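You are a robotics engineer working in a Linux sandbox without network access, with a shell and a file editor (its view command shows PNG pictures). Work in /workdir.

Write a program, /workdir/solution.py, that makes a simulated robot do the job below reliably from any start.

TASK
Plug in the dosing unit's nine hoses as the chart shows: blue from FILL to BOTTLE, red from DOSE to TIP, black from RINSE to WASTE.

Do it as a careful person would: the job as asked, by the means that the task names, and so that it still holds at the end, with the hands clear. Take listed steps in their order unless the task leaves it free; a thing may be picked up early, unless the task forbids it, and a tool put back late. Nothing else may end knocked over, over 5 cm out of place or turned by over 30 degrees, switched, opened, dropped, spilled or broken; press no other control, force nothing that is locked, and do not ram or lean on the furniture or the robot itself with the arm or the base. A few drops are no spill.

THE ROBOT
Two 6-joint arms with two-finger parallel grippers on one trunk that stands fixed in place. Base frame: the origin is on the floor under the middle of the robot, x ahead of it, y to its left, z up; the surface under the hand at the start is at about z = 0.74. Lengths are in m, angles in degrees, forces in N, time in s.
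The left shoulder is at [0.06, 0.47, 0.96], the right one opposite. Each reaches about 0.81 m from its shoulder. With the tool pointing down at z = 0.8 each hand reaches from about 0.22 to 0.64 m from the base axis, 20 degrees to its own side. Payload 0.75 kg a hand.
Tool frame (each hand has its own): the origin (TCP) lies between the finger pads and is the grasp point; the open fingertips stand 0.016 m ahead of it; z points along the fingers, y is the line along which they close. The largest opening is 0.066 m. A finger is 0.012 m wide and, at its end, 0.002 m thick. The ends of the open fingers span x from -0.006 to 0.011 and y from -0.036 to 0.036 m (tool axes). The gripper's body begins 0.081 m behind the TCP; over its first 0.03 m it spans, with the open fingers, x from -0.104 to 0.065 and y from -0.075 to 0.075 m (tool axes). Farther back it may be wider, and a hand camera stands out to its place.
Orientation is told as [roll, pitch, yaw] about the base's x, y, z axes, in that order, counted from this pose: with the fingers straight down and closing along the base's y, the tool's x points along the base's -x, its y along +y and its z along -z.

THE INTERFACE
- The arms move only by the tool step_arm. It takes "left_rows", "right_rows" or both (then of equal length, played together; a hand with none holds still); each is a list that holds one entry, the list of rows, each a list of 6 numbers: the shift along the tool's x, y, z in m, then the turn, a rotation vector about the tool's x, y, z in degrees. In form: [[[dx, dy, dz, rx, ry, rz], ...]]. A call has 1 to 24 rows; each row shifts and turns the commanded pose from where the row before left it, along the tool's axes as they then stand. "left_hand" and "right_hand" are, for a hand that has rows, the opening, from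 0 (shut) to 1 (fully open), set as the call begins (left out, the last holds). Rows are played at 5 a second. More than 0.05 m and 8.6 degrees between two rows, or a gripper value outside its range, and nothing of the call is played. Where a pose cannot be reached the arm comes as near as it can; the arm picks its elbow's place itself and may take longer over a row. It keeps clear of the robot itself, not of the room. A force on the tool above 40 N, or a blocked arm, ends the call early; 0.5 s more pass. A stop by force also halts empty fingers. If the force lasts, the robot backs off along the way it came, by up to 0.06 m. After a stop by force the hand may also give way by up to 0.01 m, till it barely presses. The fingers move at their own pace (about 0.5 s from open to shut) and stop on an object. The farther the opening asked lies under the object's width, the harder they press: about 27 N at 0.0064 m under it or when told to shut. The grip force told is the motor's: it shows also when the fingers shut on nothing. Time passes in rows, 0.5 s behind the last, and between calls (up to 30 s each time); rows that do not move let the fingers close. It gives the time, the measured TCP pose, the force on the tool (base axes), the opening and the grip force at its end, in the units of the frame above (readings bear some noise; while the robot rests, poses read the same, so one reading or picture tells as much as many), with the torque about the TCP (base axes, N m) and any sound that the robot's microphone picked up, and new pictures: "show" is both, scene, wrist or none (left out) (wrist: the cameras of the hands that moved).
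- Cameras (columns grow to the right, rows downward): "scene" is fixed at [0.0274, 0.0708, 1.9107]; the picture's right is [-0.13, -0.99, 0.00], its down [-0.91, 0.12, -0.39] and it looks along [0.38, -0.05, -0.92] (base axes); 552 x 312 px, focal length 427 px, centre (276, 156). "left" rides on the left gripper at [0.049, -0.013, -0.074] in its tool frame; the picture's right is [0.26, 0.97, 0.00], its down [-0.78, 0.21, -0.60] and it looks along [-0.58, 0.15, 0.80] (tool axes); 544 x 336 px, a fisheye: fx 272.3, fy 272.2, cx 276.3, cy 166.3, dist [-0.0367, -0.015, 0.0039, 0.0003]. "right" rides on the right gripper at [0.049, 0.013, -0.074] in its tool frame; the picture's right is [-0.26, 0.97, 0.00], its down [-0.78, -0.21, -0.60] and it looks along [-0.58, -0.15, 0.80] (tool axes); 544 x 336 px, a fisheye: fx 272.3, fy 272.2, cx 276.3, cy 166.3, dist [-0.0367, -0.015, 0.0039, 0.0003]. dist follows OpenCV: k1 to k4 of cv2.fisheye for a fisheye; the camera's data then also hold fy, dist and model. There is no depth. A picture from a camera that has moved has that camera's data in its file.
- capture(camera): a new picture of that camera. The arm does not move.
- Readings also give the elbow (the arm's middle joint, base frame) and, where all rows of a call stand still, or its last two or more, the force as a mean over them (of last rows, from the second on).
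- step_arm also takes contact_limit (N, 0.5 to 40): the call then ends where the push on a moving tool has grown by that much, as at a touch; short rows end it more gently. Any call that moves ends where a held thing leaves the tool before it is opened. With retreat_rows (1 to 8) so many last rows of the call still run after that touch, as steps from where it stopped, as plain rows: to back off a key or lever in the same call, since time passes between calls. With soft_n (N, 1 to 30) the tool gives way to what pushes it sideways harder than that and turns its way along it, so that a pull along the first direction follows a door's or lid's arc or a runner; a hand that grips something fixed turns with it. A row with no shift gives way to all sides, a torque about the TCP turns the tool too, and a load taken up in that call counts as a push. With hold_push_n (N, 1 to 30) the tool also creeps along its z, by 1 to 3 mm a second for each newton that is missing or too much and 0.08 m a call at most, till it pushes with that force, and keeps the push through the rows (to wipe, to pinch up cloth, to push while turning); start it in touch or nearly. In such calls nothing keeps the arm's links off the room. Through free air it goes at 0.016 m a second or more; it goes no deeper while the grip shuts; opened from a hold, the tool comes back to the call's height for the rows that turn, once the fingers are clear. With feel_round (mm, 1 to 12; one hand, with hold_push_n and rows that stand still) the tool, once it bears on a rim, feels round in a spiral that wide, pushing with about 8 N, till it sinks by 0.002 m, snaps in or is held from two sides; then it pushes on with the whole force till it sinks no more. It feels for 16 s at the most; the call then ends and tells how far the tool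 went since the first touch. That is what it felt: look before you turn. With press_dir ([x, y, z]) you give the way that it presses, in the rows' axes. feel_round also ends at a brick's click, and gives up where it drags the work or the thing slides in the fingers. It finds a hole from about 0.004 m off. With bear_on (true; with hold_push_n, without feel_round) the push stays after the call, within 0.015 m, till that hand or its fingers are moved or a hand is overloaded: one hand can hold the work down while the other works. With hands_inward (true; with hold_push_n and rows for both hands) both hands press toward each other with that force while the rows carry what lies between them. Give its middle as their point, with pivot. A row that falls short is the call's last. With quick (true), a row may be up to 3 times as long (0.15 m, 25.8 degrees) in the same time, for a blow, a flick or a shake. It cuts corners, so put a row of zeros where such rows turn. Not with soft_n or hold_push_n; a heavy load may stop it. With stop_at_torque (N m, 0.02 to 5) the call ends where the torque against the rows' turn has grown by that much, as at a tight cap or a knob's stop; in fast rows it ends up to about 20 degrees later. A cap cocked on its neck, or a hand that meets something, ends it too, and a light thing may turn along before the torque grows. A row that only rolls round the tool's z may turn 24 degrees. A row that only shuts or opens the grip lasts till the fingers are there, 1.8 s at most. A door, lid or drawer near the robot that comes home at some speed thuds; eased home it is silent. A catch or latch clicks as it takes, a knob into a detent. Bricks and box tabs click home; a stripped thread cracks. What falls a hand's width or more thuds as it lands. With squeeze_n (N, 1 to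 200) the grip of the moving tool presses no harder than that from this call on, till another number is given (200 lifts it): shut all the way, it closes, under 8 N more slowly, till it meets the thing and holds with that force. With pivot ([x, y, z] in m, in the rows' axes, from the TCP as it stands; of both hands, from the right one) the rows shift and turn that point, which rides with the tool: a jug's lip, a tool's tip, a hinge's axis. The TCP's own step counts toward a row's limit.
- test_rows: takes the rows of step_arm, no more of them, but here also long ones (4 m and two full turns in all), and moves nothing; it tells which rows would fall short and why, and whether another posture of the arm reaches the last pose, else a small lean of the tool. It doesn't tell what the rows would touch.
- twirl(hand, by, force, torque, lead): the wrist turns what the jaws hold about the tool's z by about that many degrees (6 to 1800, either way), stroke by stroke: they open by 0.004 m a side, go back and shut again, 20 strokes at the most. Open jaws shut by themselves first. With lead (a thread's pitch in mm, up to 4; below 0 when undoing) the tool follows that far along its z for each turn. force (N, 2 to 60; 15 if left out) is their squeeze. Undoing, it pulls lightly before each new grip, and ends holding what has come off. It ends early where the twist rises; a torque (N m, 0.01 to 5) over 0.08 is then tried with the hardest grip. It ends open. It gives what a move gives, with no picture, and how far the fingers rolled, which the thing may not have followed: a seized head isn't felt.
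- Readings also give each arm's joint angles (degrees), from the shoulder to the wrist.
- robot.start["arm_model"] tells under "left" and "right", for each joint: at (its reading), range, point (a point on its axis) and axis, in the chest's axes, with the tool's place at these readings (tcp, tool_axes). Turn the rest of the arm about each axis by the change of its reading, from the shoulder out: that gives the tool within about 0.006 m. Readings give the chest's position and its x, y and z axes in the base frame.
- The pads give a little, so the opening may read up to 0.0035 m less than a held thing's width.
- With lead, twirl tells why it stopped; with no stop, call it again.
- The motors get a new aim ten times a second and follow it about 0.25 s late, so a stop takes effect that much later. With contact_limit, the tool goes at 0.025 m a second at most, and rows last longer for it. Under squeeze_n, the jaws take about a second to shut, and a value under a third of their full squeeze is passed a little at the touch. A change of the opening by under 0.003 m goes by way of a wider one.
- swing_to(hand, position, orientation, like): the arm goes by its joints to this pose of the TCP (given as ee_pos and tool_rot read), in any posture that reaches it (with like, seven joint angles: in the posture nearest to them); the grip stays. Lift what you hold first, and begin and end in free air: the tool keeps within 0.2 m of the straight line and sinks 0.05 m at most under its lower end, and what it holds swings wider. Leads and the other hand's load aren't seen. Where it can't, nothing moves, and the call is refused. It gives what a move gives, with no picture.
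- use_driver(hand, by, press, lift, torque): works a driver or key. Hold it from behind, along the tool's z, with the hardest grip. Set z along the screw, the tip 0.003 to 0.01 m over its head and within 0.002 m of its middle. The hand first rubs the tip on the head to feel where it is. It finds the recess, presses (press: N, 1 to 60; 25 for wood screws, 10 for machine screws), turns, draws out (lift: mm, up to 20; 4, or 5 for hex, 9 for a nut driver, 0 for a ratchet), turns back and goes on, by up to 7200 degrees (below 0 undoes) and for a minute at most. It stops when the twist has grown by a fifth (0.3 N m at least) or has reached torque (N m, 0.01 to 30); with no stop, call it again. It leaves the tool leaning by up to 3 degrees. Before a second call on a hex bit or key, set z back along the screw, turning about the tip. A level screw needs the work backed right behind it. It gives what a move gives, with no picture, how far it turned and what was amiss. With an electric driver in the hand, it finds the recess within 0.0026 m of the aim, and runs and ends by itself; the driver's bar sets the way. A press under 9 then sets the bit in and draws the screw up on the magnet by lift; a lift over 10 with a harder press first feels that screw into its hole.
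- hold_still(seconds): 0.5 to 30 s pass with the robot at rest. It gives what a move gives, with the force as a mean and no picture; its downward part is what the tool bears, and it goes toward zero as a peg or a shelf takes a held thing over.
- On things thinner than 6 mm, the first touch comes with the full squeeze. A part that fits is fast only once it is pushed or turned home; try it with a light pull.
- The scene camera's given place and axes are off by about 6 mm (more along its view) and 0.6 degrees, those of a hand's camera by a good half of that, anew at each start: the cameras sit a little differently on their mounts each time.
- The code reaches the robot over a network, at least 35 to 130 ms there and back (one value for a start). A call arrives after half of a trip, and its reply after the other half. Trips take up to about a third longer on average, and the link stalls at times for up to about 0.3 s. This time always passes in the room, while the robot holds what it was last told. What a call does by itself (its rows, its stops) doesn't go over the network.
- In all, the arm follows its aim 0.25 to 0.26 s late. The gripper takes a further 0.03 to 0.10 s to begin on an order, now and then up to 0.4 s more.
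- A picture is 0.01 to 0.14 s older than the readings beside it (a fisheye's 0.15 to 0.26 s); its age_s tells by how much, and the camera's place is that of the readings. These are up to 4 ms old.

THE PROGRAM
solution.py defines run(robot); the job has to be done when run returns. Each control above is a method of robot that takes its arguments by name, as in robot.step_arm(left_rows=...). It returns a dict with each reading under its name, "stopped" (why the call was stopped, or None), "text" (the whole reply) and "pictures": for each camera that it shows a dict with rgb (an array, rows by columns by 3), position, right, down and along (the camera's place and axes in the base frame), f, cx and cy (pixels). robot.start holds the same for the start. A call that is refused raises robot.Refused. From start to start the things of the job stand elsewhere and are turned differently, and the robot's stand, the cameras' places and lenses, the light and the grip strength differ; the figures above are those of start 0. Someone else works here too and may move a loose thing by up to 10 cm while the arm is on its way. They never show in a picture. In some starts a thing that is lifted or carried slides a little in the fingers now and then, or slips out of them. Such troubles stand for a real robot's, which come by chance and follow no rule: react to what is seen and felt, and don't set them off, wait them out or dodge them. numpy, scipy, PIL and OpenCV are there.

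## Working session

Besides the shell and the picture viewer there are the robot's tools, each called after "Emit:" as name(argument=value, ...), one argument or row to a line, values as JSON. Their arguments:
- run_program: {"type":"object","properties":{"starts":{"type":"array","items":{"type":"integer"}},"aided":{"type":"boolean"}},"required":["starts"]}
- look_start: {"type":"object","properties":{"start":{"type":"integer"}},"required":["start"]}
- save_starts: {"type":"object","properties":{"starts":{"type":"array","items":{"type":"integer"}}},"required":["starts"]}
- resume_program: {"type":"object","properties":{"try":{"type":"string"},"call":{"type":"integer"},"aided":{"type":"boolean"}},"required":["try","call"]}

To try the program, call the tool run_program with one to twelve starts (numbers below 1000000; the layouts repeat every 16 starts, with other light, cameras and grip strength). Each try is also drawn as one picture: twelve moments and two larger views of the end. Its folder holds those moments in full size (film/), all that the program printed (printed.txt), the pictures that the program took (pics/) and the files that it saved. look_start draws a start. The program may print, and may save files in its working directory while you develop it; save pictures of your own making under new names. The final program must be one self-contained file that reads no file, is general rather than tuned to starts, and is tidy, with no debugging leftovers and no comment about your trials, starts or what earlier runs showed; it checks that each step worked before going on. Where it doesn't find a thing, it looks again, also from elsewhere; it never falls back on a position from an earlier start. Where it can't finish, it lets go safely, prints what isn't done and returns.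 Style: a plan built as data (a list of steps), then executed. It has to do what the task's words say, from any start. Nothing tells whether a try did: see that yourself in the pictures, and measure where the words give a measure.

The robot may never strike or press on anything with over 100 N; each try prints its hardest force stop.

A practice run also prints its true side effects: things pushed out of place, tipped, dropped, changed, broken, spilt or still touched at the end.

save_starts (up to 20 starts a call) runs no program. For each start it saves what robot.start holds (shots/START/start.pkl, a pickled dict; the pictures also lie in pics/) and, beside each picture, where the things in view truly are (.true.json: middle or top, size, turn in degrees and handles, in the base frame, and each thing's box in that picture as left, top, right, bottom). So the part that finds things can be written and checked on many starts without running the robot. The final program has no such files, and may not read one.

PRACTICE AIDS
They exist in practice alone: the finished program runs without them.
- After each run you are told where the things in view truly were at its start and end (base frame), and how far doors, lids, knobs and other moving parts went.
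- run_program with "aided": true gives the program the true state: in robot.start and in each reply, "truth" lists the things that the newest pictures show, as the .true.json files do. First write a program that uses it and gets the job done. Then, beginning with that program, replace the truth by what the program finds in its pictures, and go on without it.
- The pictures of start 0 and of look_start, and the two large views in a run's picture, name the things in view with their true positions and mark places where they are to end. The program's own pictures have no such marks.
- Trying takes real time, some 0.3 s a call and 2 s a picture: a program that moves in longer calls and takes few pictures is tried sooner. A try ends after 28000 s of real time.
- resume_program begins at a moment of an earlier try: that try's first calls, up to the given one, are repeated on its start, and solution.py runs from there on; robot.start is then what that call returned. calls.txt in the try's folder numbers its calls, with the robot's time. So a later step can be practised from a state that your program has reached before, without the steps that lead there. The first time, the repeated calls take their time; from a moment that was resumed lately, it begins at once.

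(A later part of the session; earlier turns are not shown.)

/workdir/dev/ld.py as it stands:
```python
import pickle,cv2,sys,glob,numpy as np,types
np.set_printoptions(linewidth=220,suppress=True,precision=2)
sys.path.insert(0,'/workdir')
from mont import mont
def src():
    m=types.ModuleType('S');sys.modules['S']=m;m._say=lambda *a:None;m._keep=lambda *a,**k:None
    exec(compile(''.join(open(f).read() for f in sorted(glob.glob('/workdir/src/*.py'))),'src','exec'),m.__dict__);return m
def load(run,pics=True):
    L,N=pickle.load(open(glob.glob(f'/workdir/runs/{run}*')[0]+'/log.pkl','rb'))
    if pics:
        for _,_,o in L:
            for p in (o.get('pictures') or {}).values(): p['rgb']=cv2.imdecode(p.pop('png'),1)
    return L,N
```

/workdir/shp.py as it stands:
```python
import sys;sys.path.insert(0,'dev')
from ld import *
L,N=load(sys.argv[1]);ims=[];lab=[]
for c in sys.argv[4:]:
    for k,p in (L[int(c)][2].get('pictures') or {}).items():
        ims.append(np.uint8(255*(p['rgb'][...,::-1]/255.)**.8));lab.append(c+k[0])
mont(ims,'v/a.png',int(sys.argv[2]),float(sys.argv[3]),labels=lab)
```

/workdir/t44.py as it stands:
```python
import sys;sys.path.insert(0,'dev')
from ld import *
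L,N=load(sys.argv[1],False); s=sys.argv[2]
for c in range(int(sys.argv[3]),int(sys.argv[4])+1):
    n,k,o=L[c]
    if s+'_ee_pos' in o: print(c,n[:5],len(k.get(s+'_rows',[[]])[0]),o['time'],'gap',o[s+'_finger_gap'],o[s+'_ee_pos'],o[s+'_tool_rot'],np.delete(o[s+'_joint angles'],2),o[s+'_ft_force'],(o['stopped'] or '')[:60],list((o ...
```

```bash
cd /workdir; grep -B40 -m1 "TROUBLE" runs/023_start38/dbg.txt | head -18 | cut -c1-190; python3 t44.py 023_start38 left 567 591 | cut -c1-220; python3 shp.py 023_start38 3 0.95 569 570 579 580 582 583 591 597
```

```text
[560 944.6]   relocate [ 1.32 -0.04  0.  ] [-12.42   1.17   1.13] 0.43
[563 947.5]     touch 0.0 [-1.7  0.1  4.5]
[564 948.3]     touch -2.09 [-0.5 -0.3  2.2]
[565 949.1]     touch -2.98 [0.2 0.2 3.2]
[566 949.9]     touch -3.08 [ 0.5 -0.3  6.8]
[567 950.8]   down -0.37 [0.39 2.66 0.  ] [-0.4  0.4 -0.9]
[569 959.2]   held [-0.04  0.05  9.65] off [-0.41  0.05  2.78 -9.99  2.03  0.  ] scores 0.35 0.39 SLID 11.9
[570 964.6]   align 17 [0.25 0.28 0.21]
[570 964.6]   held [-0.26 -0.01  9.91] off [ 0.31 -0.05 -0.16  8.62 -0.44  0.04] scores 0.39 0.39  11.9
[571 967.3]   align 29 [0.13 0.27 0.37]
[571 967.3]   held [-0.26  0.08  9.9 ] off [ 0.3   0.03 -0.15 13.33 -0.28  0.11] scores 0.36 0.36  11.9
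[571 967.3]     steer [-14.58  -4.9   -0.63]
[572 968.3]     steer [-5.63  4.66 -1.11]
[572 968.3]     steer [-5.63  4.66 -1.11]
[573 969.1]     steer [-3.25  2.05  0.82]
[574 969.9]     steer [-2.44  0.92  0.49]
[575 970.7]     push 0.0 [-1.73  0.21 -0.2 ] [ 0. -0.  0.] [-7.1  8.5  1. ] 11.9 0
[576 971.5]     push 1.5 [ 0.1   0.35 -0.48] [-0.02 -0.02  0.19] [-8.1  6.6  2.1] 11.9 0
567 step_ 2 950.8 gap 0.022 [0.3384, 0.2079, 0.7587] [0.2, -20.7, 92.0] [ 49.8  37.3  99.2 -14.3  61.  150.6] [-0.4, 0.4, -0.9]  []
568 step_ 3 956.8 gap 0.0126 [0.3403, 0.208, 0.7595] [0.0, -20.5, 92.0] [ 49.6  37.1  99.1 -14.4  60.8 150.5] [2.1, -3.0, -2.3]  []
569 step_ 9 959.2 gap 0.0119 [0.3438, 0.2048, 0.7963] [-1.2, -19.1, 92.5] [ 49.5  32.   99.3 -14.   63.9 149.6] [4.5, -4.2, -5.5]  ['left']
570 step_ 23 964.6 gap 0.0119 [0.4862, 0.0803, 0.8382] [4.3, -21.9, -4.0] [ 48.7  44.4  67.  -21.8  57.7  55.4] [-4.5, 5.7, 2.1]  ['left']
571 step_ 9 967.3 gap 0.0119 [0.4916, 0.0712, 0.8389] [3.2, -22.3, -4.3] [ 48.7  45.8  64.4 -21.1  57.6  54.4] [-6.7, 6.1, 2.0]  ['left']
572 step_ 1 968.3 gap 0.0119 [0.5005, 0.0804, 0.8384] [3.3, -22.3, -3.6] [ 47.4  45.8  64.3 -21.1  57.5  53.9] [-3.0, 2.3, 2.8]  []
573 step_ 1 969.1 gap 0.0119 [0.5028, 0.0779, 0.8402] [3.0, -22.5, -3.6] [ 47.4  46.2  63.2 -20.8  57.9  53.5] [-7.9, 8.3, 1.2]  []
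574 step_ 1 969.9 gap 0.0119 [0.5036, 0.0768, 0.8399] [3.0, -22.4, -3.6] [ 47.4  46.6  62.6 -20.8  58.1  53.4] [-8.0, 9.0, 1.7]  []
575 step_ 1 970.7 gap 0.0119 [0.5043, 0.0761, 0.8392] [3.0, -22.4, -3.6] [ 47.4  46.9  62.2 -20.7  58.3  53.3] [-7.1, 8.5, 1.0]  []
576 step_ 1 971.5 gap 0.0119 [0.5061, 0.0763, 0.8389] [3.1, -22.4, -3.8] [ 47.2  47.1  61.8 -20.6  58.4  52.9] [-8.1, 6.6, 2.1]  []
577 step_ 1 972.5 gap 0.0119 [0.5039, 0.0833, 0.8248] [4.1, -20.9, -3.7] [ 46.8  48.   62.6 -20.2  58.3  52.8] [0.2, -0.5, -2.8] stopped in row 1 (left hand): the force on the tool passed i []
578 step_ 2 973.5 gap 0.0119 [0.5052, 0.0821, 0.8278] [3.9, -21.0, -3.9] [ 46.7  47.9  62.2 -20.1  58.5  52.4] [5.1, -7.1, -3.4]  []
579 step_ 11 976.3 gap 0.0119 [0.4903, 0.0805, 0.839] [3.1, -21.9, -3.9] [ 48.   44.3  67.1 -21.   56.6  54.5] [9.7, -12.1, -3.2]  ['left']
580 step_ 12 979.5 gap 0.0123 [0.5013, 0.0798, 0.8518] [-14.6, -1.5, -2.3] [37.8 48.2 55.5 11.9 67.1 31.4] [-4.5, 2.5, 2.2]  ['left']
581 step_ 1 980.5 gap 0.0123 [0.503, 0.0788, 0.8452] [-14.8, -1.7, -2.3] [37.7 48.9 55.4 12.1 66.2 31.2] [-4.8, 3.3, 3.1]  []
582 step_ 10 983.1 gap 0.0129 [0.4817, 0.0787, 0.8451] [-14.7, -1.6, -2.5] [39.1 44.9 63.  12.2 62.5 31.6] [10.5, -8.8, -2.4]  ['left']
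583 step_ 9 985.6 gap 0.0129 [0.4931, 0.0773, 0.836] [-14.1, 1.2, -3.7] [38.  50.3 54.4 13.2 68.8 30.4] [-9.8, 8.0, 1.5]  ['left']
584 step_ 1 986.6 gap 0.0129 [0.4959, 0.0787, 0.8372] [-14.1, 1.2, -3.6] [37.7 50.6 53.5 13.2 69.4 30.3] [-11.2, 8.6, 0.3]  []
585 step_ 1 987.4 gap 0.0129 [0.4997, 0.0789, 0.838] [-14.2, 1.1, -3.5] [37.5 51.1 52.5 13.2 69.8 30.2] [-11.5, 9.0, 0.0]  []
586 step_ 1 988.1 gap 0.0129 [0.5006, 0.0796, 0.8357] [-14.1, 1.2, -3.6] [37.4 51.6 52.1 13.2 69.9 30.1] [-10.9, 8.8, 1.9]  []
587 step_ 1 988.9 gap 0.0126 [0.5023, 0.0784, 0.8362] [-14.2, 1.2, -3.7] [37.3 52.1 50.9 13.2 70.5 30. ] [-14.4, 19.3, -0.1]  []
588 step_ 1 989.7 gap 0.0123 [0.5, 0.0819, 0.8311] [-13.3, 2.4, -3.5] [37.2 52.6 50.8 13.  71.6 30.4] [-17.2, 13.9, 0.1]  []
589 step_ 1 990.6 gap 0.0021 [0.4979, 0.0784, 0.8309] [-13.7, 2.3, -3.9] [37.6 52.6 50.9 13.4 71.2 30.1] [-1.7, -1.4, 2.3]  []
590 step_ 2 991.5 gap 0.0021 [0.4976, 0.0785, 0.83] [-13.7, 2.3, -3.8] [37.6 52.6 51.1 13.4 71.1 30.2] [8.5, -7.1, 1.0]  []
591 step_ 9 993.9 gap 0.0021 [0.4851, 0.0794, 0.8291] [-13.6, 2.4, -3.9] [38.3 49.9 56.4 13.6 68.4 30.2] [13.9, -9.7, -3.1]  ['left']
```

View /workdir/v/a.png

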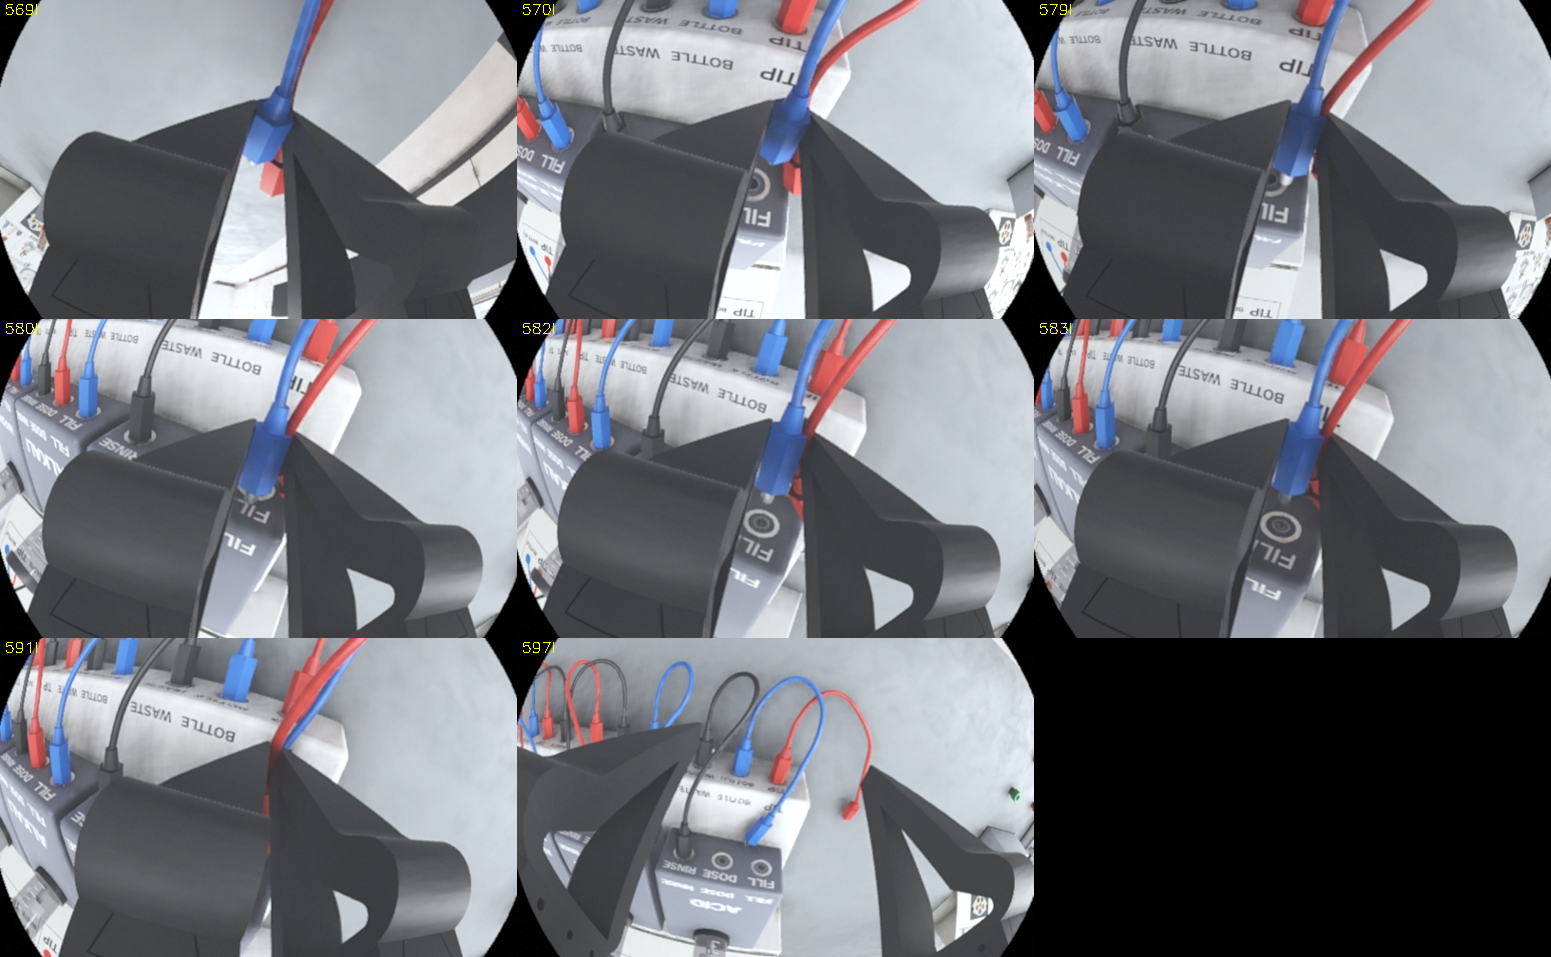

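```bash
cd /workdir && wc -l src/*.py && cat src/a_geometry.py src/b_arm.py
```

```text
  221 src/a_geometry.py
  206 src/b_arm.py
  179 src/c_calibration.py
  339 src/d_plugs.py
  180 src/e_hand.py
  661 src/f_job.py
 1786 total
"""Plugs the dosing unit's nine hoses in as its chart shows.

Both arms are first calibrated on the printed rings of the sockets. Then, module by module, each
hose goes into its lower socket and is laid out on the table, and its free plug is fetched from
there to the upper socket. Lengths are in m and angles in radians; a pose is a 4 x 4 matrix.
"""
from contextlib import suppress
from dataclasses import dataclass
from itertools import groupby, permutations, product

import cv2
import numpy as np
from scipy import ndimage
from scipy.optimize import least_squares
from scipy.spatial.transform import Rotation

DEG = np.pi / 180
X, Y, Z = np.eye(3)
TABLE = 0.74
COLOURS = ("blue", "red", "black")
MODULES = ("ACID", "ALKALI", "HARDNESS")

# The unit's frame: origin at the middle lower socket, x into the face, y to the left, z up.
# Sockets 0 to 8 are the lower ones from left to right, 9 to 17 the upper ones.
SOCKETS = np.array([[0.055 * row, 0.116 * (1 - module) + 0.034 * (1 - column), 0.056 * row]
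                    for row in (0, 1) for module in range(3) for column in range(3)])
SOCKET_HEIGHT = 0.034
RING = 0.00787
CHART = np.array([[0.301 + 0.042 * row, 0.133 * (1 - module) + 0.042 * (1 - column), 0.143 + 0.086 * row]
                  for row in (0, 1) for module in range(3) for column in range(3)])
# Boxes as lowest and highest corner: housing, modules, cylinders, and the chart on its stand.
UNIT_BOXES = np.array([[[0.0, -0.179, -0.04], [0.24, 0.179, 0.027]],
                       [[0.055, -0.169, 0.0], [0.2, 0.169, 0.082]],
                       [[0.146, -0.135, 0.0], [0.185, 0.135, 0.152]],
                       [[0.243, -0.222, -0.04], [0.5, 0.222, 0.15]],
                       [[0.29, -0.222, 0.0], [0.5, 0.222, 0.4]]])
BENCH = np.array([[-0.227, -0.547], [0.32, 0.547]])
WALL = np.array([[[-1.0, -1.0, -1.0], [1.0, BENCH[0, 1], 1.0]]])
PEDESTAL = np.array([[[-0.3, -0.6, 0.0], [0.175, 0.6, 0.9]]])


class Trouble(Exception):
    """A step did not work out."""


class Missing(Trouble):
    """The plug for a step was not found, or cannot be taken where it lies."""


# ---------------------------------------------------------------- geometry

def frame(place=(0, 0, 0), turn=(0, 0, 0)):
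    """The pose with this origin and rotation vector."""
    pose = np.eye(4)
    pose[:3, :3] = cv2.Rodrigues(np.array(turn, float))[0]
    pose[:3, 3] = place
    return pose


def inverse(pose):
    return np.linalg.inv(pose)


def carried(pose, points):
    return np.asarray(points) @ pose[:3, :3].T + pose[:3, 3]


def difference(start, end):
    """Shift and rotation vector from one pose to another, in the axes of the first."""
    step = inverse(start) @ end
    return np.r_[step[:3, 3], Rotation.from_matrix(step[:3, :3]).as_rotvec()]


def shifted(pose, shift):
    return frame(shift) @ pose


def heading(pose):
    return np.arctan2(pose[1, 0], pose[0, 0])


def wrapped(angle):
    return (angle + np.pi) % (2 * np.pi) - np.pi


def norm(vectors):
    return np.linalg.norm(vectors, axis=-1)


def direction(vectors):
    return vectors / (norm(vectors)[..., None] + 1e-12)


def tool_pose(place, yaw=0.0, tilt=0.0, roll=0.0):
    """Fingers down, then tilted forward, rolled about the forward line and turned about z."""
    return frame(place, yaw * Z) @ frame(turn=roll * X) @ frame(turn=(np.pi - tilt) * Y)


def box_distance(points, boxes):
    """The distance of each point from the nearest box; negative inside one."""
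    outside = np.maximum(boxes[:, 0] - points[..., None, :], points[..., None, :] - boxes[:, 1])
    return (norm(np.maximum(outside, 0)) + np.minimum(outside.max(-1), 0)).min(-1)


class Camera:
    """A fisheye picture with the pose that it was taken from."""

    def __init__(self, picture, pose):
        self.picture, self.pose = picture, pose
        self.eye = pose[:3, 3]
        self.focal = np.array([picture["f"], picture["fy"]])
        self.centre = np.array([picture["cx"], picture["cy"]])
        self.size = np.array(picture["rgb"].shape[1::-1])

    def at(self, pose):
        return Camera(self.picture, pose)

    def seen_from(self, pose):
        return self.at(inverse(pose) @ self.pose)

    def nudged(self, change):
        return self.at(self.pose @ frame(change[:3], change[3:]))

    def stretch(self, angle):
        square, k = angle * angle, self.picture["dist"]
        return 1 + square * (k[0] + square * (k[1] + square * (k[2] + square * k[3])))

    def project(self, points):
        local = (np.asarray(points) - self.eye) @ self.pose[:3, :3]
        radius = np.hypot(local[..., 0], local[..., 1]) + 1e-12
        angle = np.minimum(np.arctan2(radius, local[..., 2]), 1.5)
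        return local[..., :2] * (angle * self.stretch(angle) / radius)[..., None] * self.focal + self.centre

    def ray(self, pixels):
        flat = (np.asarray(pixels, float) - self.centre) / self.focal
        angle = radius = norm(flat)[..., None]
        for _ in range(6):
            angle = radius / self.stretch(angle)
        return np.concatenate([direction(flat) * np.sin(angle), np.cos(angle)], -1) @ self.pose[:3, :3].T

    def on_level(self, pixels, height):
        ray = self.ray(pixels)
        return self.eye + ray * ((height - self.eye[2]) / ray[..., 2])[..., None]

    def shows(self, pixels, margin=3):
        inside = ((pixels > margin) & (pixels < self.size - 1 - margin)).all(-1)
        return inside & (norm((pixels - self.centre) / self.focal) < 0.98)

    def edge_normals(self, points, tangents, outward):
        """Pixels of points on edges, and the edges' outward normals in the picture."""
        pixels = self.project(points)
        along = self.project(points + 1e-4 * direction(tangents)) - pixels
        normals = direction(along[..., ::-1] * [1, -1])
        side = ((self.project(points + 1e-3 * outward) - pixels) * normals).sum(-1)
        return pixels, normals * np.sign(side)[..., None]

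    def layer(self, name):
        """Log brightness, or how strongly each pixel shows a hose colour."""
        if name not in self.picture:
            rgb = self.picture["rgb"].astype(np.float32)
            if name in ("red", "blue"):
                own = 0 if name == "red" else 2
                self.picture[name] = (rgb[..., own] - (rgb[..., 1] + rgb[..., 2 - own]) / 2) / 100
            else:
                self.picture[name] = np.log(rgb.mean(2) + 10) * (-1 if name == "black" else 1)
        return self.picture[name]

    def slopes(self, name, blur):
        key = (name, blur)
        if key not in self.picture:
            self.picture[key] = np.dstack([ndimage.gaussian_filter(self.layer(name), blur, order=order)
                                           for order in ((0, 1), (1, 0))])
        return self.picture[key]

    def clutter(self):
        """How much of each pixel's surroundings is edge."""
        if "clutter" not in self.picture:
            self.picture["clutter"] = ndimage.gaussian_filter(np.tanh(norm(self.slopes("light", 1.2)) / 0.05), 3)
        return self.picture["clutter"]

    def sample(self, name, points):
        return sample(self.layer(name), self.project(points))


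def sample(image, pixels):
    pixels = np.asarray(pixels, np.float32)
    rows = pixels.reshape(-1, pixels.shape[-2], 2)
    values = cv2.remap(image, rows, None, cv2.INTER_LINEAR, borderMode=cv2.BORDER_REPLICATE)
    return values.reshape(pixels.shape[:-1] + image.shape[2:])


def grid(middle, across, down, half_width, half_height, step):
    """A raster of points on a plane, to resample a picture on."""
    columns, rows = (np.arange(-round(half / step), round(half / step) + 1) * step
                     for half in (half_width, half_height))
    return middle + columns[None, :, None] * across + rows[:, None, None] * down


def peak(profiles):
    """Place (in samples from the middle) and height of each row's maximum; height 0 at its ends."""
    rows, count = np.arange(len(profiles)), profiles.shape[1]
    best = profiles.argmax(1)
    inner = best.clip(1, count - 2)
    before, here, after = (profiles[rows, inner + k] for k in (-1, 0, 1))
    fine = (0.5 * (before - after) / np.minimum(before - 2 * here + after, -1e-9)).clip(-1, 1)
    return inner + fine - (count - 1) / 2, np.where(best == inner, here, 0)


def fall_profiles(image, pixels, normals, reach):
    """How fast the image falls off along each normal, in half pixels up to reach either way."""
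    offsets = np.arange(-reach - 3, reach + 3.01, 0.5)
    values = sample(image, pixels[:, None] + normals[:, None] * offsets[:, None])
    return -2 * ndimage.gaussian_filter1d(values, 1.5, axis=1, order=1)[:, 6:-6]


def maxima(score, size, least):
    """Rows and columns of the local maxima above least, the highest first."""
    rows, columns = np.nonzero((score == ndimage.maximum_filter(score, size)) & (score > least))
    return sorted(zip(rows, columns), key=lambda at: -score[at])


# ---------------------------------------------------------------- the arms

JOINTS = [0, 1, 3, 4, 5, 6]
LIMITS = np.array([[-170, 170], [-98, 66], [16, 172], [-170, 170], [13, 120], [-171, 171]]) * DEG
FULL_GAP = 0.066
ROW_SHIFT, ROW_TURN, CALL_ROWS = 0.034, 7 * DEG, 24
# Averaging a path over one swing of a hanging hose (in rows) leaves the hose at rest.
SMOOTHING = np.array([0.8, 1, 1, 1, 0.8]) / 4.6


class Arm:
    """One arm. Its joint angles are the true ones: the readings plus the calibrated offsets."""

    def __init__(self, robot, side):
        self.robot, self.side = robot, side
        self.sign = 1 if side == "left" else -1
        self.senses = np.array([-self.sign, 1, 1, -self.sign, 1, -self.sign])
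        model = robot.start["arm_model"][side]
        points, angles = np.array(model["point"]), np.radians(model["at"])[JOINTS] * self.senses
        upper = points[3] - points[1]
        self.shoulder = points[1] + robot.start["chest position"]
        self.upper, self.fore = norm(upper), norm(points[5] - points[3])
        self.hand = norm(np.array(model["tcp"]) - points[5])
        self.crank = np.arctan2(upper @ [np.cos(angles[0]), np.sin(angles[0]), 0], upper[2]) - angles[1]
        self.offsets = np.zeros(6)
        self.note(robot.start)
        picture = robot.start["pictures"][side]
        seen = frame(picture["position"])
        seen[:3, :3] = Rotation.from_matrix(np.array([picture[k] for k in ("right", "down", "along")]).T).as_matrix()
        self.mount = inverse(self.pose()) @ seen
        self.aim, self.synced = self.reading, False
        # How far the aim must lead each joint while it turns down (row 0) and up (row 1).
        self.lead = np.array([[-0.15, -1.5, -0.7, 0, 0, 0], [0.15, -0.25, 0.05, 0, 0, 0]]) * DEG
        self.way = np.zeros(6, int)
        self.sounds = []

    def note(self, reply):
        self.reply = reply
        told = frame(reply[self.side + "_ee_pos"])
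        told[:3, :3] = Rotation.from_euler("xyz", reply[self.side + "_tool_rot"], degrees=True).as_matrix()
        near = np.radians(reply[self.side + "_joint angles"])[JOINTS] * self.senses
        exact = self.solve(told @ frame(turn=np.pi * Y))
        self.reading = near if exact is None or np.abs(exact - near).max() > 2 * DEG else exact
        self.gap = reply[self.side + "_finger_gap"]
        self.force = np.array(reply[self.side + "_ft_force"])

    @property
    def joints(self):
        return self.reading + self.offsets

    def links(self, q):
        """Elbow, wrist and the forearm's frame."""
        base = frame(self.shoulder, q[0] * Z)
        elbow = carried(base @ frame(turn=(q[1] + self.crank) * Y), self.upper * Z)
        forearm = frame(elbow, q[0] * Z) @ frame(turn=(q[1] + q[2]) * Y) @ frame(self.fore * Z)
        return elbow, forearm[:3, 3], forearm

    def pose(self, q=None):
        q = self.joints if q is None else q
        wrist = frame(turn=q[3] * Z) @ frame(turn=q[4] * Y) @ frame(self.hand * Z, q[5] * Z)
        return self.links(q)[2] @ wrist

    def jacobian(self, q, point=(0, 0, 0)):
        """How a point of the tool moves with each joint."""
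        place = carried(self.pose(q), point)
        return np.array([carried(self.pose(q + 1e-6 * unit), point) - place for unit in np.eye(6)]).T / 1e-6

    def solve(self, pose):
        """The joint angles for a pose, elbow up and wrist bent down; None if it is too far."""
        reach = carried(pose, -self.hand * Z) - self.shoulder
        cosine = (reach @ reach - self.upper ** 2 - self.fore ** 2) / (2 * self.upper * self.fore)
        if abs(cosine) > 1:
            return None
        bend = np.arccos(cosine)
        inner = np.arctan2(self.fore * np.sin(bend), self.upper + self.fore * cosine)
        lift = np.arctan2(np.hypot(*reach[:2]), reach[2]) - inner - self.crank
        q = np.array([np.arctan2(reach[1], reach[0]), lift, bend + self.crank, 0, 0, 0])
        rest = self.links(q)[2][:3, :3].T @ pose[:3, :3]
        q[3:] = (np.arctan2(rest[1, 2], rest[0, 2]), np.arccos(rest[2, 2].clip(-1, 1)),
                 np.arctan2(rest[2, 1], -rest[2, 0]))
        return q

    def margin(self, pose):
        """How far the joints stay from their limits in a pose; negative if it can't be taken."""
        q = self.solve(pose)
        if q is None:
            return -np.pi
        spare = np.minimum(q - self.offsets - LIMITS[:, 0], LIMITS[:, 1] - q + self.offsets)
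        return min(spare.min(), (q[2] - self.crank - 14 * DEG) / 2)

    def reaches(self, pose):
        return self.margin(pose) >= 0

    def path(self, poses):
        """Joint angles along straight lines through the poses; the wrist's joints turn evenly."""
        path = [self.joints]
        for pose in poses:
            start, end = path[-1], self.solve(pose)
            if self.margin(pose) < -4 * DEG:
                raise Trouble("a pose is out of reach")
            first, last = self.pose(start)[:3, 3], pose[:3, 3]
            count = int(max(norm(last - first) / 0.012, np.abs(end - start).max() / (4 * DEG))) + 1
            for share in np.arange(1, count) / count:
                q = start + share * (end - start)
                slope = self.jacobian(q)[:, :3]
                for _ in range(3):
                    miss = first + share * (last - first) - self.pose(q)[:3, 3]
                    q[:3] += np.linalg.solve(slope.T @ slope + 2e-4 * np.eye(3), slope.T @ miss)
                    q[2] = max(q[2], self.crank + 10 * DEG)
                path.append(q)
            path.append(end)

    def move(self, *poses, pace=1.0, gap=None, look=False):
        """Goes through the poses in free air; gives a picture from the end if asked."""
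        path = self.path(poses)
        places = [self.pose(q) for q in path]
        steps = np.array([difference(a, b) for a, b in zip(places, places[1:])])
        cost = np.max([norm(steps[:, :3]) / (ROW_SHIFT * pace), norm(steps[:, 3:]) / ROW_TURN,
                       np.abs(np.diff(path, axis=0)).max(1) / (10 * DEG)], 0)
        clock = np.r_[0, np.cumsum(cost + 1e-9)]
        calls = int(clock[-1] / (CALL_ROWS - len(SMOOTHING) - 1)) + 1
        for call in range(calls):
            times = clock[-1] / calls * (call + np.linspace(0, 1, int(clock[-1] / calls) + 2))
            if len(times) > 3:
                times = np.convolve(np.pad(times, len(SMOOTHING) - 1, "edge"), SMOOTHING, "valid")
            rows = np.array([np.interp(times[1:], clock, column) for column in path.T]).T
            self.follow(rows, gap, look and call == calls - 1)
        return self.camera() if look else None

    def follow(self, rows, gap, look):
        """Plays joint angles, leading each joint by what its friction needs, and learns that lead."""
        lead, way, last = self.aim - self.reading, self.way.copy(), self.joints
        aims, columns = [], np.arange(6)
        driven = np.zeros(6, bool)
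        for q in rows:
            wanted = (q > last).astype(int)
            turning = np.abs(q - last) > np.where(wanted == way, 0.01, 0.12) * DEG
            way, last = np.where(turning, wanted, way), np.where(turning, q, last)
            driven |= turning
            lead = np.where(turning, self.lead[way, columns], lead)
            aims.append(last - self.offsets + lead)
        self.play(aims + aims[-1:] * 2 * look, gap, look)
        _keep('lead', side=self.side, q=self.joints, lag=self.aim - self.reading, way=way, driven=driven, miss=rows[-1] - self.joints)
        change = np.where(driven, self.aim - self.reading - self.lead[way, columns], 0)
        self.lead[way, columns] += change
        self.lead[1 - way, columns] += change * np.where(columns > 2, 1, 0.5 * (way == self.way))
        self.lead[1 - way, columns] += np.maximum(self.lead[0] - self.lead[1], 0) * (1 - 2 * way)
        self.way = way

    def play(self, aims, gap=None, look=False):
        """Sends aims (joint angles as they are read) as rows."""
        rows, last = [], self.pose(self.aim)
        for aim in aims:
            pose = self.pose(aim)
            step = difference(last, pose)
            count = int(max(norm(step[:3]) / 0.049, norm(step[3:]) / (8.5 * DEG))) + 1
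            for left in range(count, 0, -1):
                step = difference(last, pose) / left
                rows.append([*map(float, step[:3]), *map(float, step[3:] / DEG)])
                last = last @ frame(step[:3], step[3:])
        self.aim = aims[-1]
        for first in range(0, len(rows), CALL_ROWS):
            order = {self.side + "_rows": [rows[first:first + CALL_ROWS]]}
            if gap is not None:
                order[self.side + "_hand"] = gap / FULL_GAP
            if look and first + CALL_ROWS >= len(rows):
                order["show"] = "wrist"
            self.call(self.robot.step_arm, **order)

    def call(self, control, **order):
        try:
            self.note(control(**order))
        except self.robot.Refused as refusal:
            self.aim, self.synced = self.reading, False
            raise Trouble(f"the {self.side} arm refused: {refusal}") from refusal
        self.sounds += [line for line in self.reply["text"].splitlines() if line.startswith("heard")]
        if self.reply["stopped"] or "out of reach" in self.reply["text"]:
            self.aim, self.synced = self.reading, False
            raise Trouble(f"the {self.side} arm stopped: {self.reply['stopped'] or 'out of reach'}")

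    def heard(self, sound):
        """How often a sound has come during this arm's calls."""
        return sum(line.count(sound) for line in self.sounds)

    def swing(self, pose):
        """Goes to a pose in free air by the joints, which also makes the aim known exactly."""
        aim = self.solve(pose) - self.offsets
        told = self.pose(aim)
        angles = Rotation.from_matrix((told @ frame(turn=np.pi * Y))[:3, :3]).as_euler("xyz", degrees=True)
        self.call(self.robot.swing_to, hand=self.side, position=told[:3, 3].tolist(),
                  orientation=angles.tolist(), like=np.insert(aim * self.senses / DEG, 2, 0).tolist())
        self.aim, self.synced = aim, True

    def grip(self, gap, look=False):
        self.play([self.aim] * 3, gap, look)
        return self.camera() if look else None

    def camera(self):
        """The hand camera's picture at the present pose, in the base frame."""
        pictures = self.reply.get("pictures") or {}
        if self.side not in pictures:
            pictures = self.robot.capture(camera=self.side)["pictures"]
        return Camera(dict(pictures[self.side]), self.pose() @ self.mount)
```

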